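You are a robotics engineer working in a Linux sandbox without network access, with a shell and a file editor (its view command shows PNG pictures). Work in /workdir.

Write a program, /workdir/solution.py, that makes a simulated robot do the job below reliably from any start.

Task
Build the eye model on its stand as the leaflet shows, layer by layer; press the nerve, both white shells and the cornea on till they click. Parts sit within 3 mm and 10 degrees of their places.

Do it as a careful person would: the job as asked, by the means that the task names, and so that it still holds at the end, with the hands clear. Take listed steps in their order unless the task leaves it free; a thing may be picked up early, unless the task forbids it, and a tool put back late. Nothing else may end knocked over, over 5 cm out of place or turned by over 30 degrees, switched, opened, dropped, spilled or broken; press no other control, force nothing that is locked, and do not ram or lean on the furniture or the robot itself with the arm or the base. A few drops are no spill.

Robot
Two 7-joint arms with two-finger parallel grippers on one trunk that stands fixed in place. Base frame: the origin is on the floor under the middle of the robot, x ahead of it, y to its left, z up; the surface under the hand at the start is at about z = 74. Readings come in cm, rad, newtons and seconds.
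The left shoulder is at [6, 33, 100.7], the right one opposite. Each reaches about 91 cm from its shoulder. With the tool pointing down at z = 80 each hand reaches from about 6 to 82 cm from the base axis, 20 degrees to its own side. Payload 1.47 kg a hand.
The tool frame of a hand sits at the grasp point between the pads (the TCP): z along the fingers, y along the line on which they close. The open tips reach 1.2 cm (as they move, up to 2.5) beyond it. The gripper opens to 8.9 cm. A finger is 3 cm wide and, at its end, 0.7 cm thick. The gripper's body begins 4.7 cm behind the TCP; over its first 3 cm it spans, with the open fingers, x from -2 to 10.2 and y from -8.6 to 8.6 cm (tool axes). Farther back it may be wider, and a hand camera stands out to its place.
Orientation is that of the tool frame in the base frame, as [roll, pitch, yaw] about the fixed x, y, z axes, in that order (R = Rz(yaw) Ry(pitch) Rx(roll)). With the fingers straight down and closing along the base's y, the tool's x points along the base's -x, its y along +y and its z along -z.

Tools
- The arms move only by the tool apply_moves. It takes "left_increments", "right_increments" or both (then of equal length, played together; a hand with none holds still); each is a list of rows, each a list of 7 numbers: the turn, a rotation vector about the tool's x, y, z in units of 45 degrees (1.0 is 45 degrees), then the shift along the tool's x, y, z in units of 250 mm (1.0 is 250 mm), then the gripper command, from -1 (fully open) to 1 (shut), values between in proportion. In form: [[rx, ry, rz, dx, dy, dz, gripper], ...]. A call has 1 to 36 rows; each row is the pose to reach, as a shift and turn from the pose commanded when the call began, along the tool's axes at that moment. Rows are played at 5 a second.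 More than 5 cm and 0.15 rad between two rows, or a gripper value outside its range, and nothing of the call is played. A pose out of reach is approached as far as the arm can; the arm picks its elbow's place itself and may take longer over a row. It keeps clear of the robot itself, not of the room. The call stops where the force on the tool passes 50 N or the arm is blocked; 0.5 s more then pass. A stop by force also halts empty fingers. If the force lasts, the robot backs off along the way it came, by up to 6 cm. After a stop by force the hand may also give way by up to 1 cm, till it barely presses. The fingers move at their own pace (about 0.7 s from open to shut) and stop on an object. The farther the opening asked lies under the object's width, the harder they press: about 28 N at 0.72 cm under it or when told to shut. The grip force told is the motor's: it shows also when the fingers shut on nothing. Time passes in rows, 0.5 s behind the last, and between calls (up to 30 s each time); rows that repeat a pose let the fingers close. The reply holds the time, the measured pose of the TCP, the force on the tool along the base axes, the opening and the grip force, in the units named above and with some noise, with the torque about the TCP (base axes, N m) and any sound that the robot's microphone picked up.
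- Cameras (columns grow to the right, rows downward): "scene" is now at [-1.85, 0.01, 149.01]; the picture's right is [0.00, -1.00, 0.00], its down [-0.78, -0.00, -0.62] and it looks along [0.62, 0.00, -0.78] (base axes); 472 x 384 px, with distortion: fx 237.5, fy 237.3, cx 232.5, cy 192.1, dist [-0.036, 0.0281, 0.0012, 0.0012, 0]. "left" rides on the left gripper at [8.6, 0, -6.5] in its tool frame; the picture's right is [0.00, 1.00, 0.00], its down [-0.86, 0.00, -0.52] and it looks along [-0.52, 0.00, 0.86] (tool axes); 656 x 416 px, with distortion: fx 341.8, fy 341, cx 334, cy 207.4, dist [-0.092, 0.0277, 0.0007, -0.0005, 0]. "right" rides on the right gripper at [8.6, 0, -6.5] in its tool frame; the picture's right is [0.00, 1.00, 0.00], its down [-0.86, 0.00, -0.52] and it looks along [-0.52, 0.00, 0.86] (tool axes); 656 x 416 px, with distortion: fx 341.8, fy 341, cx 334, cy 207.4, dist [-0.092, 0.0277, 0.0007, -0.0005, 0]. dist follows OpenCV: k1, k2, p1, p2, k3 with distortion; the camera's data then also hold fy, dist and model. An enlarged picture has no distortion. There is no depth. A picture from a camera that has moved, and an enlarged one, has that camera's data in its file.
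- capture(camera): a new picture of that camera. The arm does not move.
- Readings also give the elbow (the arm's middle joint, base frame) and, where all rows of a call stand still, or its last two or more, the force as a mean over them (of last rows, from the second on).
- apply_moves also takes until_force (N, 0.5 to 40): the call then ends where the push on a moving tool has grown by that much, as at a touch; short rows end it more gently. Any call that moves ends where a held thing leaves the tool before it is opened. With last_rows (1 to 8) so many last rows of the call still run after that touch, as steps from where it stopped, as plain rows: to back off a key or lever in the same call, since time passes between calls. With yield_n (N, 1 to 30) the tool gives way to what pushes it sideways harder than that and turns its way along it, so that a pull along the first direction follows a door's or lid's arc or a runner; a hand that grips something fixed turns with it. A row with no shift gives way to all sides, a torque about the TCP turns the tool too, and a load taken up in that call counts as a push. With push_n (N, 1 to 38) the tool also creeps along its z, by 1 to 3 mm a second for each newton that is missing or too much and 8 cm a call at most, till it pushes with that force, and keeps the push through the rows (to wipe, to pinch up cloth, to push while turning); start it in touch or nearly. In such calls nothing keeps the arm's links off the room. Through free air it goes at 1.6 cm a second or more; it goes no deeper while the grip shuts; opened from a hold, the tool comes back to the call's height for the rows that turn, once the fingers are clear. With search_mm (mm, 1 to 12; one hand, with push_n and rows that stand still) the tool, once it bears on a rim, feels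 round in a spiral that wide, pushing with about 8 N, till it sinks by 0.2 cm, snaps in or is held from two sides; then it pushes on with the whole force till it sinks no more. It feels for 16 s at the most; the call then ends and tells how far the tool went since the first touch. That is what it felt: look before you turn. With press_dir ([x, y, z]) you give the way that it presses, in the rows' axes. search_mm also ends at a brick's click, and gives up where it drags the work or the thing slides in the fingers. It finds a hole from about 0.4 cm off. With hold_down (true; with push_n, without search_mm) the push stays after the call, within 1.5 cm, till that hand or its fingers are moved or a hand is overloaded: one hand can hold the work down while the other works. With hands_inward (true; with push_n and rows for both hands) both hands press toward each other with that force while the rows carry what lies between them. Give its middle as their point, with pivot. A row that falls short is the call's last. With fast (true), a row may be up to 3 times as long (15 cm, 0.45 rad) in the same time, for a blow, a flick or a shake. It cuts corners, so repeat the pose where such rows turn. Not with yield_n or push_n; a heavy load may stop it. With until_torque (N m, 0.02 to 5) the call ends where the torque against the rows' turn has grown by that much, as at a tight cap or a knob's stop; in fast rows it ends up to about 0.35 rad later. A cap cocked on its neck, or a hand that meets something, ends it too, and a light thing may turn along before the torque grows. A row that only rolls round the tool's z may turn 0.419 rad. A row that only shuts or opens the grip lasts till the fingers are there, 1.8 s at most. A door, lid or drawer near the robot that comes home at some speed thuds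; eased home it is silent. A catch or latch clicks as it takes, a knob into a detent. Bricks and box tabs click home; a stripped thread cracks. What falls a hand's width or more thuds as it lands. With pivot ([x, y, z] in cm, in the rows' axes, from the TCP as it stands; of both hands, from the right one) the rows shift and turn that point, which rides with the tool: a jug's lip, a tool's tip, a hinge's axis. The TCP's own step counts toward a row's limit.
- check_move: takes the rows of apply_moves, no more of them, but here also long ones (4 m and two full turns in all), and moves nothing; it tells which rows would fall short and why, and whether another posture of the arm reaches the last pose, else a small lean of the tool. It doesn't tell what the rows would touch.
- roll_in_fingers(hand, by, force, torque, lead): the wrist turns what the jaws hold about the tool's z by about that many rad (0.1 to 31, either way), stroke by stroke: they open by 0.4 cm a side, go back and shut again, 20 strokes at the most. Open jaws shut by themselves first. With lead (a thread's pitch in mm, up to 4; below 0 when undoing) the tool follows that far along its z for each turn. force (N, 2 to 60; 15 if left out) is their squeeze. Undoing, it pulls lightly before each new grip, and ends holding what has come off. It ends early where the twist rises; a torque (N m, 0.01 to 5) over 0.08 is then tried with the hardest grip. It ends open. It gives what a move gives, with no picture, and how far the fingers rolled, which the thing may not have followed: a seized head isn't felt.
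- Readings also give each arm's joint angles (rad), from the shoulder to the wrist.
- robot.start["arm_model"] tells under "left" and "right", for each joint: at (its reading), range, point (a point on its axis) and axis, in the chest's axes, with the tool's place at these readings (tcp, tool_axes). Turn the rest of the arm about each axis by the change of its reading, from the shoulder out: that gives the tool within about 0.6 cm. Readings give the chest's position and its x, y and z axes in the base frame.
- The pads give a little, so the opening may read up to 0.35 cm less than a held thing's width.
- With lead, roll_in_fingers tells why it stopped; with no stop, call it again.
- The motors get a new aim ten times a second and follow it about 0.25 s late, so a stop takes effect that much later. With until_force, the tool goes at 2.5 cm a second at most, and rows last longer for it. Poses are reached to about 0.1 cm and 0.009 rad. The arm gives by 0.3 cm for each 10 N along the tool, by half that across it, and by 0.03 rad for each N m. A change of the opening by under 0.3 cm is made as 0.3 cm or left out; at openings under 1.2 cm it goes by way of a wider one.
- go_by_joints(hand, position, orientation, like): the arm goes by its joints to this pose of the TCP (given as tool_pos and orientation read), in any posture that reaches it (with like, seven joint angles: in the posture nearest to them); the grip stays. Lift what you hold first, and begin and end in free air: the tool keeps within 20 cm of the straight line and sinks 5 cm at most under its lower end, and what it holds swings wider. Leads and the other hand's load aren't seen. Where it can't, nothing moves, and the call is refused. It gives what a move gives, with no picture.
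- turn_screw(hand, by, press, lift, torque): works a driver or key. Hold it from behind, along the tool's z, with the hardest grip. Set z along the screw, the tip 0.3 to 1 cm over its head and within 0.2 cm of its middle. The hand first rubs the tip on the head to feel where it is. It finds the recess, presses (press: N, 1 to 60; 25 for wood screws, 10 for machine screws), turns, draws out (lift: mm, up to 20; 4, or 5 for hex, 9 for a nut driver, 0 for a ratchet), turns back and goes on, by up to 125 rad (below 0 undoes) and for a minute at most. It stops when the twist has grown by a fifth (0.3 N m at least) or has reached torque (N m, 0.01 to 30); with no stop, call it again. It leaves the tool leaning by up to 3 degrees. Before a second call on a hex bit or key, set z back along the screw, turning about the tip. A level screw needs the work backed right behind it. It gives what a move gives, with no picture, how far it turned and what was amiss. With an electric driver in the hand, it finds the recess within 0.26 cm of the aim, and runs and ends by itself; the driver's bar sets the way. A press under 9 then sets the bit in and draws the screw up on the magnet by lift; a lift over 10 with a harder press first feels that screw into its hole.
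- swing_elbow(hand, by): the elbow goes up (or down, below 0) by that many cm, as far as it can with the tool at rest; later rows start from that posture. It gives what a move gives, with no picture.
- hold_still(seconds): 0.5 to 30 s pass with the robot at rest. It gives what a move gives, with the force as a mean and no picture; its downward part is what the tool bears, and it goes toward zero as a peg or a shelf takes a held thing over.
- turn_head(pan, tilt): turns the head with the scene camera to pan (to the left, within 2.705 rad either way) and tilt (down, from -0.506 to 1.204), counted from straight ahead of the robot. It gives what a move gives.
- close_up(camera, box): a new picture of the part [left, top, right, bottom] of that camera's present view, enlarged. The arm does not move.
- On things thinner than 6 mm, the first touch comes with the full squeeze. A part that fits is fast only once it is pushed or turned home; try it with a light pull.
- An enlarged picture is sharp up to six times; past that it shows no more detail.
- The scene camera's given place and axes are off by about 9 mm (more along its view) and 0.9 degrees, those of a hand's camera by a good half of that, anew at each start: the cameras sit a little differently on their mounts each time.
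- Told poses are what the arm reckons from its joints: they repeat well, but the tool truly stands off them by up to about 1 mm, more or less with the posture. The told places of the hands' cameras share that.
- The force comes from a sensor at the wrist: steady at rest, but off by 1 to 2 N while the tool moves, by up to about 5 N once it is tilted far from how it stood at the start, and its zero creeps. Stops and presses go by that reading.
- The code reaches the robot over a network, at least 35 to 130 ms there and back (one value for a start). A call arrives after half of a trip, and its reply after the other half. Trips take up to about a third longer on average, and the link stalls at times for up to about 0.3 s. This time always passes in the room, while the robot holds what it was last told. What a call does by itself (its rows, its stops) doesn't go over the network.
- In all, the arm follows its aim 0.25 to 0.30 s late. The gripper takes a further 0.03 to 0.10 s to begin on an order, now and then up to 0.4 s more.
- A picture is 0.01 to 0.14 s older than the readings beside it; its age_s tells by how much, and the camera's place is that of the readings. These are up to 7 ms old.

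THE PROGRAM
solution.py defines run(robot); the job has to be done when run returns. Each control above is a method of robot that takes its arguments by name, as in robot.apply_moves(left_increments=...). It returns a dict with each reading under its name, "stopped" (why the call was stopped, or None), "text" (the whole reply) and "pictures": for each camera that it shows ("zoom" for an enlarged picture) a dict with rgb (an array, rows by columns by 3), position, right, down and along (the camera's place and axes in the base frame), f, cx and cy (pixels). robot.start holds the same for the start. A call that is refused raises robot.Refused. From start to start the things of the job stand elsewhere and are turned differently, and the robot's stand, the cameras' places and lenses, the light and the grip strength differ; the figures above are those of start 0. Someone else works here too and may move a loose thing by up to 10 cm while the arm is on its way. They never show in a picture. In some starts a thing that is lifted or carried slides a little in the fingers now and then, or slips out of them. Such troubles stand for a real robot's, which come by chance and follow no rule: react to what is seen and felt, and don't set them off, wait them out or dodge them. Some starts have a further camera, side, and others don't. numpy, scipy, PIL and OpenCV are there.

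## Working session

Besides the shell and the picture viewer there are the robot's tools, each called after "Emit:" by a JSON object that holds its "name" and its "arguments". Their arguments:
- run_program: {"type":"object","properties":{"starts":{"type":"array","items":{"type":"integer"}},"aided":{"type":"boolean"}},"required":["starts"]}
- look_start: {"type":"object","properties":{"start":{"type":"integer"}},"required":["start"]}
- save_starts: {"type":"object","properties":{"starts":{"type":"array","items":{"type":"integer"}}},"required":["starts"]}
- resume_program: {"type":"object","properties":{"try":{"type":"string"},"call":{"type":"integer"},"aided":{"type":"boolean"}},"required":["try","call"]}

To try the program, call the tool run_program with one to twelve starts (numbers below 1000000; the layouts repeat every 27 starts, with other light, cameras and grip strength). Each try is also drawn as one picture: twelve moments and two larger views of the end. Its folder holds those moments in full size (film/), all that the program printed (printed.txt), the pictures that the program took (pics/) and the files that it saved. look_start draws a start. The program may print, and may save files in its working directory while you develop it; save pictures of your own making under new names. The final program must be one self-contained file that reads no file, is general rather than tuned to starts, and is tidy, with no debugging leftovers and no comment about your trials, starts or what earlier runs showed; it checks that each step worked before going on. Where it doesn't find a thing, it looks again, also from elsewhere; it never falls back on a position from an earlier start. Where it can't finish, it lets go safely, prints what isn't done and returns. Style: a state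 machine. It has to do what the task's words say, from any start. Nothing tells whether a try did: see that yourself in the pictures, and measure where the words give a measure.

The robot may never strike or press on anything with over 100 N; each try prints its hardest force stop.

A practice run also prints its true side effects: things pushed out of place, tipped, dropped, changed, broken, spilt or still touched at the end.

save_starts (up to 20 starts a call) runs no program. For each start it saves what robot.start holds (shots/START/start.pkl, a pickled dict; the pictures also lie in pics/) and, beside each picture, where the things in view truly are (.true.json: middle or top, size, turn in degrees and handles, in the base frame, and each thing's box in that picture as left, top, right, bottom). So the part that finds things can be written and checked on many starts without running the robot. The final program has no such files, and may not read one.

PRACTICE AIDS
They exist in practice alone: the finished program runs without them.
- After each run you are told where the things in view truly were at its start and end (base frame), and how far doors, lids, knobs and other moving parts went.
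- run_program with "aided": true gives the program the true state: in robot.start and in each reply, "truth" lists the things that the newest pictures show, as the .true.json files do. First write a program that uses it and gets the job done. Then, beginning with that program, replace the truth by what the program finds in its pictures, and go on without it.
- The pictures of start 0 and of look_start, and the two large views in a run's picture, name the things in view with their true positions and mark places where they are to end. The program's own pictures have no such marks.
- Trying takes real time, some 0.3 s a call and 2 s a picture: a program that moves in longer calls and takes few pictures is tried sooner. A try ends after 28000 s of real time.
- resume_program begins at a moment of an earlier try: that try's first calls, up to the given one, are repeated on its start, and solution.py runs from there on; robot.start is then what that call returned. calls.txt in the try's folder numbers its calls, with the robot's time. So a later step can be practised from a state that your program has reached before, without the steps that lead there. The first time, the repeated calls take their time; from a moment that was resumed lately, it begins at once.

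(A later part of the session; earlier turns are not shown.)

```bash
cd /workdir && for d in runs/014_*; do echo == $d; cat $d/printed.txt | tail -5; grep -E "RESULT|RIGHT|STUCK|SLIPPED|Traceback" $d/dev.txt | cut -c1-120; done
```

```text
== runs/014_start81
107 #74 RIGHT cornea 0 true tilt 180
134 #80 RESULT cornea 0 true tilt 180
190 #122 RIGHT choroid 0 true tilt 0
216 #128 RESULT choroid 0 true tilt 0
273 #169 RIGHT vitreous 0 true tilt 0
293 #175 RESULT vitreous 0 true tilt 0
348 #215 RIGHT retina 0 true tilt 0
375 #221 RESULT retina 0 true tilt 0
== runs/014_start82
103 #75 RIGHT ring 0 true tilt 90
145 #96 RIGHT ring 1 true tilt 0
150 #102 RESULT ring 1 true tilt 0
203 #143 RIGHT cornea 0 true tilt 180
222 #149 RESULT cornea 0 true tilt 180
273 #188 RIGHT retina 0 true tilt 0
295 #194 RESULT retina 0 true tilt 0
351 #235 RIGHT choroid 0 true tilt 0
368 #241 RESULT choroid 0 true tilt 0
== runs/014_start84
106 #72 RIGHT cornea 0 true tilt 90
155 #93 RIGHT cornea 1 true tilt 0
159 #99 RESULT cornea 1 true tilt 0
205 #139 RIGHT choroid 0 true tilt 0
230 #145 RESULT choroid 0 true tilt 0
281 #185 RIGHT ring 0 true tilt 90
327 #206 RIGHT ring 1 true tilt 0
331 #212 RESULT ring 1 true tilt 0
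387 #253 RIGHT vitreous 0 true tilt 0
409 #259 RESULT vitreous 0 true tilt 0
== runs/014_start86
92 #72 RIGHT cornea 0 true tilt 180
112 #78 RESULT cornea 0 true tilt 180
170 #119 RIGHT choroid 0 true tilt 0
191 #125 RESULT choroid 0 true tilt 0
235 #163 RIGHT ring 0 true tilt 90
274 #184 RIGHT ring 1 true tilt 0
288 #193 RESULT ring 1 true tilt 0
337 #232 RIGHT vitreous 0 true tilt 0
359 #238 RESULT vitreous 0 true tilt 0
== runs/014_start88
108 #77 RIGHT ring 0 true tilt 0
129 #83 RESULT ring 0 true tilt 0
177 #123 RIGHT cornea 0 true tilt 180
197 #129 RESULT cornea 0 true tilt 180
255 #170 RIGHT choroid 0 true tilt 0
275 #176 RESULT choroid 0 true tilt 0
284 #184 STUCK Stuck()
334 #220 RIGHT back shell 0 true tilt 48
373 #241 RIGHT back shell 1 true tilt 0
379 #247 RESULT back shell 1 true tilt 0
== runs/014_start89
99 #73 RIGHT cornea 0 true tilt 90
139 #94 RIGHT cornea 1 true tilt 0
143 #100 RESULT cornea 1 true tilt 0
204 #142 RIGHT back shell 0 true tilt 48
248 #163 RIGHT back shell 1 true tilt 0
258 #171 RESULT back shell 1 true tilt 0
308 #211 RIGHT ring 0 true tilt 90
346 #232 RIGHT ring 1 true tilt 0
350 #238 RESULT ring 1 true tilt 0
399 #278 RIGHT retina 0 true tilt 0
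415 #284 RESULT retina 0 true tilt 0
== runs/014_start92
110 #76 RIGHT ring 0 true tilt 90
148 #97 RIGHT ring 1 true tilt 0
153 #103 RESULT ring 1 true tilt 0
213 #146 RIGHT vitreous 0 true tilt 0
231 #152 RESULT vitreous 0 true tilt 0
282 #193 RIGHT cornea 0 true tilt 90
321 #214 RIGHT cornea 1 true tilt 0
326 #220 RESULT cornea 1 true tilt 0
384 #264 RIGHT back shell 0 true tilt 48
422 #285 RIGHT back shell 1 true tilt 0
427 #291 RESULT back shell 1 true tilt 0
== runs/014_start94
107 #73 RIGHT cornea 0 true tilt 0
132 #79 RESULT cornea 0 true tilt 0
180 #118 RIGHT choroid 0 true tilt 0
206 #124 RESULT choroid 0 true tilt 0
235 #145 SLIPPED [62.51 -24.48 81.38] 4.96
284 #179 RIGHT front shell 0 true tilt 3
308 #185 RESULT front shell 0 true tilt 3
357 #224 RIGHT ring 0 true tilt 90
400 #245 RIGHT ring 1 true tilt 0
405 #251 RESULT ring 1 true tilt 0
```

```bash
cd /workdir && for s in 81 82 86 88; do echo == $s; awk '/INVERT cornea/{p=1} p{print} /RESULT cornea/{p=0}' runs/014_start$s/dev.txt | cut -c1-200 | grep -vE "^[0-9]+ #[0-9]+ (no reach|boards)" | grep -E "cornea|grasp|held|put down|>" | head -40; done
```

```text
== 81
40 #35 INVERT cornea
40 #35 > inspect right
62 #41 inspect cornea [-0.00 -0.02 1.00] 0.87 0.86 at [51.2 -29.7 75.5] t1 err [-0.11 0.04 0.04] tilt 0
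62 #41 > pick right
67 #44 grasp 7.89 [0.66 -0.00 2.15] [-0.34 0.00 -0.94] [-0.29 0.19 -0.94] 208.08 4.30 [0.40 0.43 -0.46 1.97 0.40 1.14 0.24]
74 #49 > carry right
74 #50 held [0.61 0.01 2.25] [-0.31 -0.02 -0.95] along 0.22 0.82 2.87
74 #50 > relay right
82 #55 put down 25.12 [42.79 -34.52 77.18] [-0.28 -0.96 -0.05] drop 1.73 [0.03 -0.01 1.00] [0.25 0.93 -0.26] [-0.41 0.64 -0.30 2.25 1.18 1.57 -2.96]
107 #74 found cornea 0.68 at [42.1 -37.0 74.6] t11 err [0.01 -0.09 -0.10] tilt 180
107 #74 RIGHT cornea 0 true tilt 180
107 #74 > inspect right
134 #80 inspect cornea [-0.01 -0.02 1.00] 0.83 0.83 at [42.0 -36.9 75.0] t1 err [-0.08 0.04 0.27] tilt 180
134 #80 > pick right
134 #80 RESULT cornea 0 true tilt 180
== 82
150 #102 INVERT cornea
155 #104 > inspect right
159 #110 inspect cornea [0.00 -0.01 1.00] 0.92 0.92 at [54.9 -29.3 75.6] t0 err [-0.01 -0.01 0.11] tilt 0
159 #110 > pick right
166 #114 grasp 8.07 [-0.04 0.00 2.15] [-0.34 0.00 -0.94] [-0.00 0.35 -0.94] 263.25 4.30 [0.35 0.36 -0.44 2.10 0.69 0.87 1.00]
172 #119 > carry right
172 #120 held [-0.07 -0.00 2.27] [-0.34 0.01 -0.94] along 0.29 0.70 2.89
172 #120 > relay right
182 #125 put down 18.78 [45.71 -26.49 76.67] [0.26 -0.96 -0.08] drop 1.06 [-0.05 0.01 0.97] [-0.25 0.93 -0.26] [-0.41 0.78 0.03 1.90 0.87 1.58 -2.77]
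203 #143 found cornea 0.83 at [46.1 -28.9 74.2] t6 err [-0.01 -0.01 -0.46] tilt 180
203 #143 RIGHT cornea 0 true tilt 180
203 #143 > inspect right
222 #149 inspect cornea [-0.00 -0.01 1.00] 0.89 0.89 at [46.1 -29.0 75.0] t1 err [-0.04 -0.07 0.35] tilt 180
222 #149 > pick right
222 #149 RESULT cornea 0 true tilt 180
== 86
42 #35 INVERT cornea
42 #35 > inspect right
58 #41 inspect cornea [0.00 0.00 1.00] 0.82 0.82 at [48.3 -2.6 75.5] t0 err [0.03 0.11 0.03] tilt 0
58 #41 > pick right
60 #44 grasp 5.27 [-0.04 0.00 2.15] [-0.34 -0.00 -0.94] [0.08 -0.33 -0.94] 119.57 4.30 [0.92 0.51 -0.19 1.83 -0.27 1.00 -0.92]
67 #49 > carry right
67 #50 held [-0.08 0.02 2.30] [-0.30 -0.01 -0.95] along 0.27 0.74 2.88
67 #50 > relay right
73 #54 put down 23.55 [55.53 -25.33 75.68] [0.25 -0.97 0.04] drop 0.27 [0.04 0.18 0.25] [-0.24 0.91 -0.34] [-0.31 0.96 0.02 1.53 0.91 1.60 -2.60]
92 #72 found cornea 0.80 at [55.9 -27.2 74.7] t2 err [0.20 -0.03 -0.05] tilt 180
92 #72 RIGHT cornea 0 true tilt 180
92 #72 > inspect right
112 #78 inspect cornea [0.01 -0.01 1.00] 0.85 0.85 at [55.8 -27.1 74.9] t1 err [0.07 0.13 0.24] tilt 180
112 #78 > pick right
112 #78 RESULT cornea 0 true tilt 180
== 88
129 #83 INVERT cornea
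133 #85 > inspect right
138 #91 inspect cornea [-0.00 -0.01 1.00] 0.87 0.87 at [57.3 -34.0 75.5] t1 err [-0.01 -0.13 0.03] tilt 0
138 #91 > pick right
141 #94 grasp 5.71 [0.66 0.00 2.15] [-0.34 -0.00 -0.94] [-0.09 -0.32 -0.94] 112.58 4.30 [0.45 0.46 -0.38 1.94 -0.19 0.90 -1.09]
147 #99 > carry right
147 #100 held [0.63 0.01 2.17] [-0.36 0.00 -0.93] along 0.19 0.81 2.88
147 #100 > relay right
154 #104 put down 19.10 [50.79 -30.92 77.18] [0.26 -0.96 -0.11] drop 1.72 [0.04 0.08 0.92] [-0.25 0.93 -0.26] [-0.48 0.94 0.06 1.59 0.81 1.69 -2.66]
177 #123 found cornea 0.85 at [51.7 -33.4 74.3] t1 err [0.15 -0.36 -0.41] tilt 180
177 #123 RIGHT cornea 0 true tilt 180
177 #123 > inspect right
197 #129 inspect cornea [0.00 -0.01 1.00] 0.87 0.87 at [51.5 -33.1 75.0] t1 err [0.02 -0.13 0.30] tilt 180
197 #129 > pick right
197 #129 RESULT cornea 0 true tilt 180
```

```bash
cd /workdir && cat src/30_view.py src/32_fit.py
```

```text
# ---------------------------------------------------------------- pictures

CAMERA = Pose((8.6, 0, -6.5), np.column_stack([Y, unit(vec(-0.8564, 0, -0.5163)), unit(vec(-0.5163, 0, 0.8564))]))
WIDEST = 8.88
PAD = 1.5  # half of a finger's width
GLASS_TINT = vec(-5.0, 3.5, 1.5)  # weights on log red, green and blue


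def tip_depth(opening):
    """How far the fingertips reach beyond the TCP; they swing on an arc."""
    return np.sqrt(30.25 - (opening / 2 - 0.9) ** 2) - 3.0


def finger_thickness(behind_tip):
    return np.interp(behind_tip, (0, 1.0, 2.2, 3.8, 6.0), (0.7, 0.75, 1.35, 1.5, 3.5))


class Camera:
    """Where a hand's camera sits in the frame of the fingers, and what it shows for the bare table."""

    def __init__(self):
        self.mount = CAMERA
        self.white = None
        self.calibrated = False


class View:
    """A picture, with the pose and the opening of the hand that took it, and what it holds in the way."""

    def __init__(self, picture, camera, opening, held=None):
        u, _, vt = np.linalg.svd(np.column_stack([picture["right"], picture["down"], picture["along"]]))
        self.tool = Pose(picture["position"], u @ vt) @ CAMERA.inverse()
        self.camera, self.opening, self.held, self.maps = camera, opening, held, {}
        self.focal = vec(picture["f"], picture.get("fy", picture["f"]))
        self.middle = vec(picture["cx"], picture["cy"])
        self.lens = picture.get("dist")
        self.image = cv2.GaussianBlur(picture["rgb"].astype(np.float32), (0, 0), 0.7) + 14
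        self.size = vec(*self.image.shape[1::-1])

    @property
    def eye(self):
        return self.tool @ self.camera.mount.at

    def pixel_at(self, point):
        """The width of a pixel, in cm, at that point."""
        return norm(point - self.eye) / self.focal[0]

    def project(self, points):
        seen = (self.tool @ self.camera.mount).inverse() @ points
        flat = np.clip(seen[..., :2] / np.maximum(seen[..., 2:], 0.1), -3, 3)
        if self.lens is not None:
            k1, k2, p1, p2 = self.lens[:4]
            r2, xy = (flat ** 2).sum(-1, keepdims=True), flat[..., :1] * flat[..., 1:]
            skew = 2 * xy * (p1, p2) + (r2 + 2 * flat ** 2) * (p2, p1)
            flat = flat * (1 + k1 * r2 + k2 * r2 ** 2) + skew
        return flat * self.focal + self.middle

    def sample(self, points):
        """The colours at a two-dimensional array of points."""
        pixels = self.project(points).astype(np.float32)
        return cv2.remap(self.image, pixels, None, cv2.INTER_LINEAR, borderMode=cv2.BORDER_REPLICATE)

    def frames(self, points):
        pixels = self.project(points)
        return ((pixels > 2) & (pixels < self.size - 3)).all(-1)

    def shows(self, points, margin=0.1):
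        """Which points are in the picture and not behind a finger."""
        eye = self.camera.mount.at
        rays = self.tool.inverse() @ points - eye
        clear = self.frames(points)
        if self.held:
            clear &= np.linalg.norm(np.cross(unit(rays), self.held.centre - eye), axis=-1) > self.held.shape.reach
        for x in np.linspace(-PAD - margin, PAD + margin, 7):
            part = (x - eye[0]) / np.minimum(rays[..., 0], -1e-6)
            out = np.abs(eye[1] + part * rays[..., 1]) - self.opening / 2
            behind = tip_depth(self.opening) - eye[2] - part * rays[..., 2]
            clear &= ~((part < 1) & (behind > -margin) & (out > -margin) & (out < finger_thickness(behind) + margin))
        return clear

    def find_edges(self, points, tangents, tinted, reach):
        """For each point of a model: the direction across its edge, how far off the picture has it, and how clearly."""
        across = unit(np.cross(tangents, points - self.eye))
        pixel = self.pixel_at(points.mean(0))
        reach = max(reach, 3 * pixel)
        steps = np.linspace(-reach, reach, 2 * int(min(reach / pixel, 16)) + 5)
        line = points[:, None] + steps[:, None] * across[:, None]
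        side = tangents[:, None] * max(0.03, pixel)
        profile = sum(self.sample(line + k * side) for k in (-1, 0, 1))
        profile /= profile.mean(1, keepdims=True)
        rise = np.linalg.norm(profile[:, :-2] - profile[:, 2:], axis=2)
        if np.any(tinted):
            tint = cv2.GaussianBlur(np.log(profile) @ GLASS_TINT, (5, 1), 0.8)
            rise[tinted] = np.maximum(tint[:, :-2] - tint[:, 2:], 0)[tinted]
        peaks = (rise[:, 1:-1] >= rise[:, 2:]) & (rise[:, 1:-1] > rise[:, :-2])
        merit = peaks * rise[:, 1:-1] * np.exp(-2 * (steps[2:-2] / reach) ** 2)
        best, each = merit.argmax(1), np.arange(len(points))
        before, top, after = (rise[each, best + k] for k in range(3))
        between = np.clip(0.5 * (before - after) / np.minimum(before - 2 * top + after, -1e-9), -1, 1)
        clearness = (merit.max(1) > 0) * top ** 2 / (top ** 2 + 0.07 ** 2)
        return across, steps[best + 2] + between * (steps[1] - steps[0]), clearness


# ---------------------------------------------------------------- measuring things in pictures

FINE = (0.25, 0.2, 0.15, 0.1, 0.08, 0.08)

# Edges of the wide-open fingers, as pairs of end points; the other finger is their mirror image.
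FINGER_EDGES = np.array([
    [(-1.512, 4.46, -2.4), (-1.512, 4.46, 0.8)],
    [(-1.2, 4.53, 1.2), (1.1, 4.53, 1.2)],
    [(1.6, 5.14, -0.2), (1.6, 5.14, 0.9)],
    [(1.513, 4.75, 1.037), (1.513, 5.0, 1.037)],
    [(0.87, 5.77, -2.6), (0.87, 5.77, -1.0)]])


def finger_edges():
    points, tangents = [], []
    for start, end in np.concatenate([FINGER_EDGES, FINGER_EDGES * (1, -1, 1)]):
        count = int(norm(end - start) / 0.08)
        points.append(np.linspace(start, end, count))
        tangents.append(np.tile(unit(end - start), (count, 1)))
    return np.vstack(points), np.vstack(tangents)


def seen_edges(body, view, others):
    points, tangents, tinted = body.edges(view.eye, body.shape.spacing)
    seen = view.shows(points)
    for other in others:
        if norm(np.cross(other.centre - view.eye, unit(body.centre - view.eye))) < body.shape.reach + other.shape.reach:
            seen &= ~other.hides(points, view.eye, 0.04)
    return points[seen], tangents[seen], tinted[seen]


def share_seen(body, view, others=()):
    """How much of the body's edges the picture shows past the fingers and the other bodies."""
    return len(seen_edges(body, view, others)[0]) / len(body.edges(view.eye, body.shape.spacing)[0])


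def fit(body, views, others=(), reaches=FINE, slack=(1.0, 30.0)):
    """Moves the body till its edges lie on those of the pictures. The slack (cm, degrees) says how far
    the first guess may be off. The result tells how much of its edges was found (support, 0 to 1)."""
    guess, drifts = body, np.zeros((len(views), 3))
    unsure = [0.0001 * norm(view.eye - body.centre) ** 2 if len(views) > 1 else 1e-4 for view in views]
    prior = 1 / np.repeat([slack[0], np.radians(slack[1]), *unsure], 3) ** 2
    for reach in reaches:
        normal = np.diag(prior)
        wish = prior * np.concatenate([guess.centre - body.centre, np.cross(body.axis, guess.axis), -drifts.ravel()])
        found = []
        for k, view in enumerate(views):
            points, tangents, tinted = seen_edges(body, view, others)
            if len(points) < 8:
                continue
            across, miss, clearness = view.find_edges(points + drifts[k], tangents, tinted, reach)
            noise = max(0.02, 0.4 * view.pixel_at(body.centre))
            slopes = np.zeros((len(points), len(prior)))
            slopes[:, :6] = np.hstack([across, np.cross(points - body.centre, across)])
            slopes[:, 6 + 3 * k:9 + 3 * k] = across
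            weighted = slopes.T * clearness / (1 + (miss / max(reach / 4, noise)) ** 2) / (2 * noise) ** 2
            normal += weighted @ slopes
            wish += weighted @ miss
            found.append(clearness * np.exp(-0.5 * (miss / (1.5 * noise)) ** 2))
        step = np.linalg.solve(normal, wish)
        body = Body(body.name, body.centre + step[:3], rotation(step[3:6]) @ body.axis)
        drifts += step[6:].reshape(-1, 3)
    found = np.concatenate(found or [[0.0]])
    body.support, body.merit = float(found.mean()), float((found - 0.3).sum())
    return body


def share_in_view(body, view):
    return float(view.shows(facing_grid(view, body.centre, 0.7 * body.shape.reach, 0.35 * body.shape.reach)[0]).mean())


def facing_grid(view, centre, half, cell):
    """A square of points round the centre that faces the camera, and its two axes."""
    axes = frame_on(unit(view.eye - centre))[:, :2].T
    steps = np.arange(-round(half / cell), round(half / cell) + 1) * cell
    return centre + grid(steps, steps) @ axes, axes


class Patch:
    """A piece of a picture round a point, turned to face the camera, in which a shape is searched."""

    TURNS = 24

    def __init__(self, view, name, near, leeway):
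        shape = SHAPES[name]
        self.name, self.near, self.eye, self.templates = name, near, view.eye, {}
        self.towards, self.cell = unit(view.eye - near), 0.045 + shape.radius / 70
        points, self.axes = facing_grid(view, near, shape.reach * 1.25 + leeway + 0.2, self.cell)
        image = cv2.resize(view.sample(cv2.resize(points, None, fx=2, fy=2)), points.shape[:2], interpolation=cv2.INTER_AREA)
        maps = np.where(view.shows(points), self._edge_maps(np.log(image), name in GLASS) - 0.3, 0)
        self.span, self.middle = int(leeway / self.cell), len(points) // 2
        self.windows = np.lib.stride_tricks.sliding_window_view(maps.astype(np.float32), (2 * self.span + 1,) * 2, axis=(1, 2))

    def _edge_maps(self, image, with_tint):
        """For each direction, how near each pixel is to an edge across it; then the same for tint that ends there."""
        rows, columns = np.gradient(cv2.GaussianBlur(image, (0, 0), 0.7), axis=(0, 1))
        turns = np.arange(self.TURNS) * 2 * np.pi / self.TURNS
        slopes = [(rows * np.cos(a) + columns * np.sin(a), columns * np.cos(a) - rows * np.sin(a)) for a in turns]
        rises = [np.linalg.norm(across, axis=2) - 1.3 * np.linalg.norm(along, axis=2)
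                 for across, along in slopes[:self.TURNS // 2]] * 2
        if with_tint:
            rises += [-across @ GLASS_TINT - 1.3 * np.abs(along @ GLASS_TINT) for across, along in slopes]
        rises = np.maximum(rises, 0).astype(np.float32) ** 2
        return np.array([cv2.GaussianBlur(rise / (rise + 0.04 ** 2), (0, 0), 0.7) for rise in rises])

    def _template(self, polar):
        if polar not in self.templates:
            axis = self.towards * np.cos(np.radians(polar)) + self.axes[0] * np.sin(np.radians(polar))
            points, tangents, tinted = Body(self.name, self.near, axis).edges(self.eye, 2.5 * self.cell)
            nearness = norm(self.eye - self.near) / ((self.eye - points) @ self.towards)
            self.templates[polar] = ((points - self.near) @ self.axes.T @ (1, 1j) * nearness / self.cell,
                                     np.angle(np.cross(tangents, points - self.eye) @ self.axes.T @ (1, 1j)), tinted)
        return self.templates[polar]

    def match(self, axis):
        """The best score of the shape with this axis, and a point on the ray through its middle."""
        spots, normals, tinted = self._template(3 * round(angle(axis, self.towards) / 3))
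        spin = np.angle(self.axes @ axis @ (1, 1j))
        spots = spots * np.exp(1j * spin) + (self.middle - self.span + 0.5) * (1 + 1j)
        kinds = np.round((normals + spin) * self.TURNS / (2 * np.pi)).astype(int) % self.TURNS + self.TURNS * tinted
        score = self.windows[kinds, spots.real.astype(int), spots.imag.astype(int)].sum(0)
        best = np.unravel_index(score.argmax(), score.shape)
        return score[best], self.near + (np.array(best) - self.span) * self.cell @ self.axes


def directions_near(axis, degrees, step=9.0):
    axes, found = frame_on(axis), []
    for polar in np.radians(np.arange(0, degrees + 0.1, step)):
        spins = np.linspace(0, 2 * np.pi, int(360 / step * np.sin(polar)) + 2)[:-1]
        found += [axes @ vec(np.sin(polar) * np.cos(a), np.sin(polar) * np.sin(a), np.cos(polar)) for a in spins]
    return found


def search(guess, views, leeway, degrees, others=()):
    """The pose that explains the pictures best, among all shifts and tilts round the guess."""
    views = [view for view in views if share_in_view(guess, view) > 0.35]
    patches = [Patch(view, guess.name, guess.centre, leeway) for view in views]

    def ranked(axes):
        results = []
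        for axis in axes:
            normal, wish, total = np.eye(3) * 0.005, guess.centre * 0.005, 0
            for patch in patches:
                score, point = patch.match(axis)
                ray = unit(point - patch.eye)
                off_ray = np.eye(3) - np.outer(ray, ray)
                normal, wish, total = normal + off_ray, wish + off_ray @ point, total + score
            results.append((total, Body(guess.name, np.linalg.solve(normal, wish), axis)))
        return [body for _, body in sorted(results, key=lambda result: -result[0])]

    def best_fit(starts):
        fits = [fit(body, views, others, (0.15, 0.15, 0.12, 0.1, 0.08), (0.4, 8 if degrees else 0.1)) for body in starts]
        return max(fits, key=lambda body: body.merit - abs(body.merit) * angle(body.axis, guess.axis) / (4 * degrees + 9))

    tilted = []
    for body in ranked(directions_near(guess.axis, min(degrees, 90) if guess.name in REVERSIBLE else degrees)):
        apart = all(angle(body.axis, other.axis) > 14 for other in tilted)
        turned_over = body.tilt() > 140 and all(other.tilt() <= 140 for other in tilted)
        if degrees and (len(tilted) < 3 and apart or turned_over):
            tilted.append(body)
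    best = best_fit([guess, *ranked([guess.axis]), *(ranked(directions_near(body.axis, 6, 3))[0] for body in tilted)])
    if 0.3 < best.support < 0.75:  # it may have settled on neighbouring edges
        best = best_fit(best.placed(Pose(0.17 * way)) for way in (0 * X, X, Y, -X, -Y))
    if best.name in REVERSIBLE and best.axis @ guess.axis < 0:
        best.axis = -best.axis
    if best.name == "vitreous" and all((view.eye - best.centre) @ best.axis < 2 for view in views):
        # With its flat top out of sight it is a plain ball: either it lies on that top, or it is held as before.
        axis = -UP if degrees == 180 else guess.axis
        best = fit(Body(best.name, best.centre + 0.37 * (best.axis - axis), axis), views, others, slack=(0.4, 0.1))
    return best


def calibrate(camera, finger_views, body=None, body_views=(), reaches=FINE):
    """Finds the camera's mount from the fingers and from a body that stood still for several views."""
    fingers = finger_edges()
    prior = 1 / np.concatenate([[0.6] * 3, [0.015] * 3, [1.0] * 3, [0.005] * 3, [0.012] * 3 * len(body_views)]) ** 2
    for reach in reaches:
        normal, wish = np.diag(prior), np.zeros(len(prior))
        wish[:6] = prior[:6] * np.concatenate([CAMERA.at - camera.mount.at, rotvec(CAMERA.axes @ camera.mount.axes.T)])
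        for k, view in enumerate([*body_views, *finger_views]):
            on_body = k < len(body_views)
            points, tangents = seen_edges(body, view, ())[:2] if on_body else (view.tool @ fingers[0], fingers[1] @ view.tool.axes.T)
            if len(points) < 8:
                continue
            across, miss, clearness = view.find_edges(points, tangents, False, reach)
            slopes = np.zeros((len(points), len(prior)))
            slopes[:, :6] = -np.hstack([across @ view.tool.axes, np.cross(points - view.eye, across) @ view.tool.axes])
            if on_body:
                slopes[:, 6:12] = np.hstack([across, np.cross(points - body.centre, across)])
                slopes[:, 12 + 3 * k:15 + 3 * k] = across
            weighted = slopes.T * clearness ** 2 / (1 + (miss / max(reach / 5, 0.015)) ** 2) / 0.03 ** 2
            normal += weighted @ slopes
            wish += weighted @ miss
        step = np.linalg.solve(normal, wish)
        camera.mount = Pose(camera.mount.at + step[:3], rotation(step[3:6]) @ camera.mount.axes)
        if body_views:
            body = Body(body.name, body.centre + step[6:9], body.axis)
    return body


def calibrate_roughly(camera, views):
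    """Tries all small shifts of the camera for the one that puts the fingers on edges of the pictures."""
    points, tangents = finger_edges()
    across = unit(np.cross(tangents, points - CAMERA.at)) * 0.06
    camera.mount = CAMERA
    for cell in (0.12, 0.04):
        steps = np.arange(-12, 13) * cell if cell > 0.1 else np.arange(-3, 4) * cell
        shifts = grid(steps, steps, steps * 1.2).reshape(-1, 3) @ CAMERA.axes.T
        spots, score = points[::4] - shifts[:, None], 0
        for view in views:
            rise = np.log(view.sample(view.tool @ (spots + across[::4])) / view.sample(view.tool @ (spots - across[::4]))).mean(2)
            score = score + np.tanh(2 * np.abs(rise)).sum(1)
        camera.mount = camera.mount.shifted(shifts[score.argmax()])
    calibrate(camera, views, reaches=(0.2, 0.15, 0.12, 0.1))
```

```bash
cd /workdir && cat dev.py t22.py t23.py pics.py ed.py; cat src/34_survey.py src/36_scene.py
```

```text
import glob,pickle,sys,time
for _f in sorted(glob.glob('/workdir/src/*.py')): exec(compile(open(_f).read(),_f,'exec'))
from showlog import tile
log=lambda *a:None; error=lambda b:""
np.set_printoptions(suppress=True,linewidth=200,precision=2)
NAMES={'model stand':'stand','choroid cup':'choroid','retina cup':'retina','vitreous body':'vitreous','model lens':'lens','ciliary ring':'ring','iris disc':'iris','optic nerve':'nerve','back sclera shell':'back shell','front sclera shell':'front shell','cornea':'cornea'}
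def entries(run):
    with open(f'/workdir/runs/{run}/log.pkl','rb') as f:
        while True:
            try: yield pickle.load(f)
            except (EOFError,pickle.UnpicklingError): return
def load(run):
    cams={h:Camera() for h in HANDS}; views=[]; T={}
    for e in entries(run):
        r=e['reply']
        for t in r.get('truth') or []: T.setdefault(NAMES.get(t['name'],t['name']),t)
        if e['call'] in('capture','close_up'):
            h=e['kw']['camera']; d=r['pictures'][h if e['call']=='capture' else 'zoom']
            v=View(d,cams[h],e['read'][h+'_opening']); v.rgb=d['rgb']; v.tag=e['tag']; v.side=h; v.n=e['n']; v.wide=e['call']=='capture'; v.truth={NAMES.get(t['name'],t['name']):t for t in r.get('truth') or []}; views.append(v)
    return views,cams,T
def draw(v,bodies,k=1,cols=((0,255,0),(255,0,255),(0,255,255),(255,255,0))):
    im=cv2.resize(v.rgb,None,fx=k,fy=k,interpolation=cv2.INTER_CUBIC)
    for i,b in enumerate(bodies):
        P=b.edges(v.eye,.15)[0] if hasattr(b,'edges') else b
        for u in (v.project(P)+.5)*k-.5: cv2.circle(im,(int(u[0]*16),int(u[1]*16)),18,cols[i%len(cols)],-1,cv2.LINE_AA,4)
    return im
RUNS5=[f'005_start{s}' for s in (27,28,29,30,31,32,34,36,37,38,39,40)]
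def load5(run):
    views,cams,T=load(run); M=pickle.load(open('/workdir/mounts5.pkl','rb'))
    for h in HANDS: cams[h].mount=Pose(*M[run,h])
    return views,cams,T
def loadba(run):
    views,cams,T=load(run); M=pickle.load(open('/workdir/ba3.pkl','rb'))
    for h in HANDS: cams[h].mount=Pose(*M[run,h][:2])
    for v in views:
        off=M[run,v.side][2]; k=0 if v.tag[:7]=='survey0' else 1 if v.tag[:7]=='survey1' else 2; v.tool=v.tool.shifted(off[:3]+off[3+3*k:6+3*k])
    return views,cams,T
def facing(v,b,half,size=400,dots=True):
    P,ax=facing_grid(v,b.centre,half,2*half/size); im=np.clip(v.sample(P)-14,0,255).astype(np.uint8).copy()
    if dots:
        E=b.edges(v.eye,.15)[0]; t=unit(v.eye-b.centre); F=(E-b.centre)@ax.T*(norm(v.eye-b.centre)/((v.eye-E)@t))[:,None]/(2*half/size)+len(P)//2
        for u in F: cv2.circle(im,(int(u[1]*16),int(u[0]*16)),20,(0,255,0),-1,cv2.LINE_AA,4)
    return im
def whiten(views,cams):
    for h in HANDS:
        vs=[v for v in views if v.side==h and v.wide and 'survey' in v.tag]; P=map_points(74)
        cams[h].white=table_colour(vs,74.0)
    return [v for v in views if v.wide and 'survey' in v.tag]
class Halt(BaseException): pass
class Replay:
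    class Refused(Exception): pass
    def __init__(s,run,stop):
        s.E=entries(run); s.start=next(s.E)['reply']; s.stop=stop; s.n=0
    def __getattr__(s,name):
        def call(**kw):
            if s.n>=s.stop: raise Halt
            e=next(s.E); s.n=e['n']; assert e['call']==name,(e['n'],e['call'],name); return e['reply']
        return call
def state_at(run,n):
    """job with the logged state just before call n, and the view taken by call n"""
    E=entries(run); st=next(E)['reply']
    class R: start=st
    job=Job(R)
    for e in E:
        if e['n']==n: break
    s=e['state']; S=job.scene; mk=lambda b:b and Body(*b)
    S.foot,S.done,S.table=s['foot'],s['done'],s['table']; S.loose={b[0]:mk(b) for b in s['loose']}; S.boards=[(Pose(a,x),f) for a,x,f in s['boards']]
    job.link.readings=e['read']; job.hand=job.hands[HANDS.index(s['side'])]
    for h in job.hands:
        m,h.camera.white,held,off=s[h.side]; h.camera.mount=Pose(*m); h.held=mk(held); h.offset=Pose(*off)
    v=None
    if 'camera' in e['kw']:
        h=job.hands[HANDS.index(e['kw']['camera'])]; d=e['reply']['pictures'][h.side if e['call']=='capture' else 'zoom']
        v=h._view(d,h.held if e['call']=='capture' else None); v.rgb=d['rgb']
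    return job,v
def save(ims,cols=4,size=340,name='/tmp/a.png'):
    ims=[cv2.resize(i,(size,size),interpolation=cv2.INTER_AREA) for i in ims]; ims+=[ims[0]*0]*(-len(ims)%cols)
    cv2.imwrite(name,cv2.cvtColor(np.vstack([np.hstack(ims[k:k+cols]) for k in range(0,len(ims),cols)]),cv2.COLOR_RGB2BGR))
from t21 import *
def scene_of(s):
    S=Scene(); mk=lambda b:b and Body(*b); S.foot,S.done,S.table=s['foot'],s['done'],s['table']; S.loose={b[0]:mk(b) for b in s['loose']}; S.boards=[(Pose(a,x),f) for a,x,f in s['boards']]; return S
if __name__=='__main__':
  for run,n0,n1,name,c in (('013_start59',140,157,'back shell',(56,16.2,76.2)),('013_start54',253,270,'choroid',(54.8,5.2,75.4)),('013_start60',341,358,'vitreous',(67.3,-19.8,76))):
    W=[v for v in wides(run,n0,n1) if v.wide]; S=scene_of(W[-1].state); S.loose.pop(name,None); S.chart(W); c=vec(*c)
    print(name,'bare',[int(from_above(v,S.table+2)[2][map_index(c)]) for v in W],'cov',[int(from_above(v,S.table+2)[1][map_index(c)]) for v in W],'hue',[from_above(v,S.table+2)[0][map_index(c+(1,0,0))] for v in W][:2],S.in_front[map_index(c)])
    for p in candidates(name,W,S.table,S.in_front):
        b=search(Body(name,p),W,1.2+SHAPES[name].radius/2.2,180); print('  ',p,b.centre,'t%.0f s%.2f m%.0f c%.2f'%(b.tilt(),b.support,b.merit,S.credit(b,W)))
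    b=search(Body(name,c,-UP),W,1,40); print('  true',b.centre,'t%.0f s%.2f m%.0f c%.2f'%(b.tilt(),b.support,b.merit,S.credit(b,W)))
from t22 import *
import glob
def inspections(pat,name):
    for f in sorted(glob.glob(f'runs/{pat}/dev.txt')):
        for l in open(f):
            w=l.split()
            if w[2:4]==['>','inspect']: a=int(w[1][1:])
            if w[2:3]==['inspect'] and name.startswith(w[3]): yield f.split('/')[1],a,int(w[1][1:]),l
if __name__=='__main__':
    ims=[]
    for run,a,b,l in list(inspections('01[23]_*','vitreous'))[::2]:
        vs=wides(run,a,b); S=scene_of(vs[-1].state); g=S.loose['vitreous']; b=search(g,vs,1.5,180); print(run,b.tilt().__round__(),round(b.support,2),l.split()[-1])
        ims+=[facing(vs[0],b,2.5,300,0),facing(vs[0],b,2.5,300,1)]
    save(ims,6,200)
from dev import *
ims=[]
for a in sys.argv[2:]:
    run,ns=a.split(':'); ns=[int(n) for n in ns.split(',')]
    for e in entries(run):
        if e.get('n') in ns:
            if 'camera' in e['kw']:
                im=list(e['reply']['pictures'].values())[0]['rgb']; h,w=im.shape[:2]; s=max(h,w); sq=np.zeros((s,s,3),np.uint8); sq[:h,:w]=im
                sq=cv2.resize(sq,(340,340),interpolation=cv2.INTER_AREA); cv2.putText(sq,'%s #%d'%(run[9:],e['n']),(4,14),0,.5,(0,255,0),1); ims.append(sq)
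            else: print(e['n'],e['call'])
save(ims,int(sys.argv[1]))
def sub(f,a,b):
    f='/workdir/src/'+[x for x in __import__('os').listdir('/workdir/src') if x.startswith(str(f))][0] if isinstance(f,int) else f
    s=open(f).read(); assert s.count(a)==1,(f,a,s.count(a)); open(f,'w').write(s.replace(a,b))
def between(f,a,b,new):
    f='/workdir/src/'+[x for x in __import__('os').listdir('/workdir/src') if x.startswith(str(f))][0]
    s=open(f).read(); assert s.count(a)==1,(a,s.count(a)); i=s.index(a); j=s.index(b,i+1) if b else len(s); open(f,'w').write(s[:i]+new+s[j:])
# ---------------------------------------------------------------- finding things on the table

CELL = 0.25
MAP = grid(np.arange(25, 100, CELL), np.arange(-65, 65, CELL))

# Ranges of log(red / green), log(green / blue) and log brightness, each relative to the bare table.
WHITE, CLEAR = ((-0.09, 0.18), (-0.07, 0.14), (-0.2, 9)), ((-0.28, 0.01), (-0.19, 0.04), (-0.35, 9))
COLOURS = {
    "stand": ((-0.1, 0.15), (-0.2, 0.1), (-9, -0.7)),
    "nerve": ((-0.05, 0.33), (0.45, 9), (-1.2, 9)),
    "back shell": WHITE,
    "choroid": ((0.25, 9), (-0.15, 0.2), (-9, -0.65)),
    "retina": ((0.35, 9), (0.28, 9), (-1.6, 9)),
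    "vitreous": CLEAR,
    "lens": ((-0.08, 0.22), (-0.02, 0.45), (0.1, 9)),
    "ring": ((0.25, 9), (-0.3, 0.1), (-0.9, 9)),
    "iris": ((-9, -0.2), (-9, -0.12), (-1.5, 9)),
    "front shell": WHITE,
    "cornea": CLEAR,
    "board": ((-0.12, 0.1), (-0.16, 0.05), (-9, -0.32)),
}

BOARD = vec(9.5, 8.5, 0.8)  # half length, half width, thickness
# What stands on the left and on the right board: place, outer radius, inner radius and height.
FIXTURES = (
    ((4.9, 4.2, 0.4, 0, 0.6), (-4.75, 4.2, 1.05, 0, 0.8), (-6.2, -4.5, 0.88, 0.5, 1.1), (-1.0, -4.5, 0.8, 0, 0.8),
     (4.95, -4.5, 1.97, 1.65, 0.25)),
    ((5.5, 4.5, 1.87, 1.55, 0.25), (-0.55, 4.5, 1.74, 1.4, 0.25), (-6.2, 4.5, 0.5, 0, 0.8), (-5.5, -4.5, 1.64, 1.35, 0.25)))


def map_points(z):
    return np.dstack([MAP, np.full(MAP.shape[:2], z)])


def map_index(points):
    index = np.round((points[..., :2] - MAP[0, 0]) / CELL).astype(int)
    return tuple(np.moveaxis(np.clip(index, 0, np.array(MAP.shape[:2]) - 1), -1, 0))


def disc(radius):
    return cv2.getStructuringElement(cv2.MORPH_ELLIPSE, (2 * int(radius / CELL) + 1,) * 2)


def inside(area):
    """How far each place of the map lies within the area."""
    return CELL * cv2.distanceTransform(area.astype(np.uint8), cv2.DIST_L2, 5)


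def distances(point):
    return np.linalg.norm(MAP - point[:2], axis=2)


def table_colour(views, table):
    """The log colour of the near part of the table, most of which is bare."""
    points, near = map_points(table), (MAP[..., 0] < 65) & (np.abs(MAP[..., 1]) < 40)
    return np.median(np.log(np.vstack([view.sample(points)[view.shows(points) & near] for view in views])), 0)


def hues(view, points):
    colour = np.log(view.sample(points)) - view.camera.white
    return colour @ np.array([[1, 0, 1 / 3], [-1, 1, 1 / 3], [0, -1, 1 / 3]])


def from_above(view, z):
    """The map as the view shows it if all lay at height z: its hues, where it is covered, and where it is bare
    table. That is what is smooth and can be flooded from the near side without crossing an edge."""
    z = round(z, 1)
    if z not in view.maps:
        points = map_points(z)
        covered = view.shows(points, 0.25) & (np.linalg.norm(points - view.eye, axis=2) < 2.2 * (view.eye[2] - z))
        hue = cv2.GaussianBlur(hues(view, points).astype(np.float32), (0, 0), 0.6)
        slope = np.linalg.norm(np.stack(np.gradient(hue, axis=(0, 1))), axis=(0, 3))
        smooth = covered & (slope < 0.045) & (np.abs(hue[..., :2]).max(2) < 0.13) & (hue[..., 2] > -0.6)
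        count, labels, stats, _ = cv2.connectedComponentsWithStats(
            cv2.morphologyEx(smooth.astype(np.uint8), cv2.MORPH_OPEN, disc(0.5)), connectivity=4)
        near = np.unique(labels[MAP[..., 0] < view.eye[0] + 6])
        table = [k for k in near if k and stats[k, 4] * CELL ** 2 > 30 and hue[labels == k, 2].mean() > -0.35]
        view.maps[z] = hue, covered, np.isin(labels, table)
    return view.maps[z]


def likeness(name, hue):
    low, high = np.array(COLOURS[name], np.float32).T
    return np.clip(0.5 + np.minimum(hue - low, high - hue) / (0.06, 0.06, 0.25), 0, 1).prod(-1)


def colour_map(name, views, z):
    """For each place of the map, the share of the views covering it that show this colour; and where any covers it."""
    maps = [from_above(view, z) for view in views]
    count = sum(covered.astype(np.float32) for _, covered, _ in maps)
    total = sum(likeness(name, hue) * (covered & ~bare) for hue, covered, bare in maps)
    return (total / np.maximum(count, 1)).astype(np.float32), count > 0


def candidates(name, views, table, allowed):
    """Places where a blot has the colour and the size of the part, best first."""
    shape, z = SHAPES[name], table + (1.2 if name == "stand" else 2.0)
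    alike = colour_map(name, views, z)[0]
    radius = max(shape.radius, 1.2)
    inner, outer = (cv2.filter2D(alike, -1, disc(r).astype(np.float32)) for r in (radius, shape.reach + 2))
    score = inner / disc(radius).sum() - (outer - inner) / (disc(shape.reach + 2).sum() - disc(radius).sum())
    score *= allowed
    found = []
    while len(found) < 7 and score.max() > 0.12:
        place = MAP[np.unravel_index(score.argmax(), score.shape)]
        found.append(vec(*place, z))
        score[distances(place) < shape.reach + 1] = 0
    return found


def fit_board(pose, views):
    """Moves the board till its outline lies on edges of the pictures."""
    for reach in (1.5, 1.2, 0.9, 0.6, 0.4, 0.3):
        normal, wish = np.diag([1.0, 1.0, 100.0]), np.zeros(3)
        for view, (k, sign) in itertools.product(views, itertools.product((0, 1), (1, -1))):
            out, along = sign * pose.axes[:, k], pose.axes[:, 1 - k]
            middle = pose.at + out * BOARD[k]
            middle -= UP * BOARD[2] * ((view.eye - middle) @ out > 0)
            points = middle + np.linspace(-0.9, 0.9, 21)[:, None] * along * BOARD[1 - k]
            points = points[view.shows(points, 0.3)]
            if len(points):
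                across, miss, clearness = view.find_edges(points, np.tile(along, (len(points), 1)), False, reach)
                slopes = np.column_stack([across[:, :2], np.cross(points - pose.at, across)[:, 2]])
                weighted = slopes.T * clearness / (1 + (3 * miss / reach) ** 2) / 0.3 ** 2
                normal, wish = normal + weighted @ slopes, wish + weighted @ miss
        step = np.linalg.solve(normal, wish)
        pose = Pose(pose.at + level(step), rotation(UP * step[2]) @ pose.axes)
    return pose


def find_boards(views, table, foot):
    """The dark boards on either side of the stand's foot, each as its pose and its fixtures."""
    dark, covered = colour_map("board", views, table + 0.6)
    steps = grid(*[np.arange(-56, 57) * CELL] * 2)
    yaws, scores = np.arange(-42, 43, 3), []
    for yaw in yaws:
        out = (np.abs(steps @ turn(UP, yaw)[:2, :2]) - BOARD[:2]).max(2)
        band = -np.sign(out) * np.clip(1.5 - np.abs(out), 0, 1)
        scores.append(cv2.filter2D((dark - 0.5) * covered, -1, (band / np.abs(band).sum()).astype(np.float32)))
    scores, boards = np.array(scores), []
    while len(boards) < 2 and scores.max() > 0.15:
        k, *index = np.unravel_index(scores.argmax(), scores.shape)
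        place = vec(*MAP[tuple(index)], table + BOARD[2])
        scores[:, distances(place) < 16] = 0
        boards.append((fit_board(Pose(place, turn(UP, yaws[k])), views), FIXTURES[int(place[1] < foot[1])]))
    return boards


def heights_of_the_rest(bare, from_kit):
    """How high things are taken to be where the map shows neither table nor kit, as two maps. What hides all
    behind it, as the leaflet does, rises steeply. What has table behind it is low, or a shadow if next to the kit."""
    known = cv2.morphologyEx((bare | (from_kit < 1)).astype(np.uint8), cv2.MORPH_CLOSE, disc(1.5)) > 0
    last = np.where(known, MAP[..., 0], 0).max(0).astype(np.float32)
    last = np.maximum(cv2.morphologyEx(last[None], cv2.MORPH_CLOSE, np.ones((1, int(10 / CELL) | 1)))[0], 50)
    tall, low = MAP[..., 0] > last, ~known & (from_kit > 3.5) & (MAP[..., 0] > 42)
    return np.minimum(2.75 * inside(tall), 27), np.minimum(2.75 * inside(low), 7.5)


# ---------------------------------------------------------------- what is where

class Part:
    """How a part is handled. Its bottom ends at seat over the table, centred on the guide. The pads pinch it
    at height pinch and reach past that by one of the bites. It may be let go as high as drop over its seat.
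    It is pressed down at height press_at, with the fingers press_opening apart. Let go on the table,
    it rights itself from tilts of up to safe_tilt."""

    def __init__(self, name, guide, seat, pinch, bites, drop, press_at, press_opening, safe_tilt, clicks=False):
        self.name, self.guide, self.seat, self.pinch, self.bites, self.drop = name, guide, seat, pinch, bites, drop
        self.press_at, self.press_opening, self.safe_tilt, self.clicks = press_at, press_opening, safe_tilt, clicks
        self.shape = SHAPES[name]
        self.width = 2 * self.shape.radius


PARTS = (
    Part("nerve", "stand", 1.36, 3.2, (0.75, 0.55, 0.4), 0.0, 4.61, 0.0, 0, clicks=True),
    Part("back shell", "nerve", 5.38, 3.35, (1.0, 0.6), 0.0, 1.33, 0.0, 102, clicks=True),
    Part("choroid", "back shell", 6.44, 2.5, (0.35,), 0.6, 2.7, 4.3, 106),
    Part("retina", "back shell", 6.74, 2.45, (0.35,), 0.6, 2.7, 3.7, 106),
    Part("vitreous", "back shell", 7.01, 1.85, (0.25,), 1.1, 2.75, 2.2, 112),
    Part("lens", "back shell", 9.51, 0.5, (0.25,), 0.3, 0.93, 0.0, 72),
    Part("ring", "lens", 9.8, 0.6, (0.4, 0.25), 0.2, 0.9, 2.5, 72),
    Part("iris", "ring", 10.5, 0.25, (0.2,), 0.4, 0.4, 0.0, 72),
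    Part("front shell", "back shell", 8.78, 0.3, (0.15,), 0.1, 2.63, 2.0, 62, clicks=True),
    Part("cornea", "front shell", 11.09, 0.55, (0.2,), 0.1, 1.36, 0.0, 72, clicks=True),
)
NERVE = PARTS[0]
SHAPES.update({f"model {count}": Stack([("stand", 0)] + [(part.name, part.seat) for part in PARTS[:count]])
               for count in range(len(PARTS) + 1)})
# Parts of a clear colour are looked for first, so that the white and the glassy ones aren't mistaken for them.
PLAINEST_FIRST = ("nerve", "choroid", "retina", "iris", "ring", "front shell", "back shell", "vitreous", "lens", "cornea")


class Scene:
    """The table, the boards, the stand with what is built on it, the loose parts, and the height of all else."""

    def __init__(self):
        self.table, self.foot, self.done = 74.0, None, 0
        self.boards, self.loose, self.doubts = [], {}, []
        self.heights = np.zeros(MAP.shape[:2])
        self.bare = self.in_front = np.zeros(MAP.shape[:2], bool)

    def on_stand(self, name, height=0.0):
        return Body(name, self.foot + UP * (height + SHAPES[name].height / 2))

    def seat(self, part):
        return self.on_stand(part.name, part.seat)

    def guide(self, part):
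        return next(body for body in self.built() if body.name == part.guide)

    def model(self):
        return self.on_stand(f"model {self.done}")

    def built(self):
        return [] if self.foot is None else [self.on_stand("stand"), *map(self.seat, PARTS[:self.done])]

    def others(self, name=None):
        return [body for body in (*self.built(), *self.loose.values()) if body.name != name]

    def is_on_model(self, body):
        return norm(level(body.centre - self.foot)) < 2.5

    def room(self, points, without=None):
        """How far the nearest of the points is from anything but the part named."""
        height = self.heights[map_index(points)]
        over = points[:, 2] - self.table - height
        room = np.where(height > 0, over / 2, over).min()
        for pose, fixtures in self.boards:
            local = pose.inverse() @ points[points[:, 2] < self.table + 5]
            if len(local):
                out = np.abs(local[:, :2]) - BOARD[:2]
                room = min(room, np.maximum(out.max(1), local[:, 2]).min())
                for x, y, outer, inner, top in fixtures:
                    r = np.hypot(local[:, 0] - x, local[:, 1] - y)
                    room = min(room, np.maximum(np.maximum(r - outer, inner - r) - 0.2, local[:, 2] - top).min())
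        for body in ([] if self.foot is None else [self.model()]) + list(self.loose.values()):
            near = points[((points - body.centre) ** 2).sum(1) < (body.shape.reach + 3) ** 2]
            if len(near) and body.name != without:
                room = min(room, body.distance(near).min())
        return float(min(room, 3.0))

    def chart(self, views):
        """Maps the bare table and the height of what is neither table nor kit."""
        bare = np.any([from_above(view, self.table)[2] for view in views], 0)
        points = map_points(self.table)
        gaps = [(np.abs((pose.inverse() @ points)[..., :2]) - BOARD[:2]).max(2) for pose, _ in self.boards]
        from_kit = np.min(gaps + [distances(body.centre) - body.shape.reach for body in self.others()], 0)
        tall, low = heights_of_the_rest(bare, from_kit)
        self.heights, self.in_front = np.maximum(tall, low), tall < 3
        self.bare = bare & (from_kit > 0) & (np.abs(MAP[..., 1]) < 40)

    def find_model(self, views):
        """Looks for the stand all over the table; tells whether it was found."""
        name, best = f"model {self.done}", 0.45
        for place in candidates("stand", views, self.table, True):
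            found = search(Body(name, level(place) + UP * (self.table + SHAPES[name].height / 2)), views, 2.0, 0)
            log('model', found.centre, found.support)  #dev
            if found.support > best and abs(found.lowest() - self.table) < 2.5:
                best, self.foot = found.support, found.at_height(0)
            if best > 0.6:
                break
        return best > 0.45

    def track_model(self, views, others=()):
        """Brings the model's place up to date; tells whether it is still about there."""
        found = search(self.model(), views, 1.0, 0, others)
        log('track', found.centre - self.model().centre, found.support)  #dev
        if found.support > 0.4:
            self.foot = found.at_height(0)
        return found.support > 0.4

    def credit(self, body, views):
        """How much speaks for a fitted part, from 0 to 1: its edges, how fully it is seen, its colour,
        its being upright, and its not reaching into the table or the model."""
        shown, shares = [0.0], []
        for view in views:
            shown.append(share_seen(body, view, [] if self.is_on_model(body) else [self.model()]))
            if shown[-1] > 0.55:
                points = facing_grid(view, body.centre, 0.7 * body.shape.radius, 0.1)[0]
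                shares.append(likeness(body.name, cv2.blur(hues(view, points), (3, 3))).mean())
        outside = np.clip(1.8 + body.lowest() - self.table, 0, 1) * (self.model().distance(body.surface()) > -0.45).mean() ** 3
        return body.support * min(max(shown) / 0.8, 1) * min(2 * np.mean(shares or [0]), 1) * (1 - body.tilt() / 600) * outside

    def find_parts(self, views, names):
        """Looks for the parts all over the table. A far place counts for less, as does one that has proved wrong."""
        self.loose = {}
        for name in sorted(names, key=PLAINEST_FIRST.index):
            places = candidates(name, views, self.table, self.in_front)
            if self.done < len(PARTS) and name == PARTS[self.done].name:
                places.append(self.seat(PARTS[self.done]).centre)
            best = 0.25
            for place in places:
                body = search(Body(name, place), views, 1.2 + SHAPES[name].radius / 2.2, 180)
                away = norm(level(body.centre - self.foot))
                taken = away > 1 and any(norm(level(other.centre - body.centre)) < 0.8 * max(other.shape.radius, body.shape.radius)
                                         for other in self.others("stand") if other.name != name)
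                doubts = sum(doubt.name == name and norm(doubt.centre - body.centre) < 1.5 for doubt in self.doubts)
                worth = self.credit(body, views) * 0.7 ** doubts * min(1.2 - away / 150, 1)
                if worth > best and not taken:
                    best, self.loose[name] = worth, body
                if best > 0.7:
                    break
            log('found', name, best, name in self.loose and error(self.loose[name]))  #dev
```

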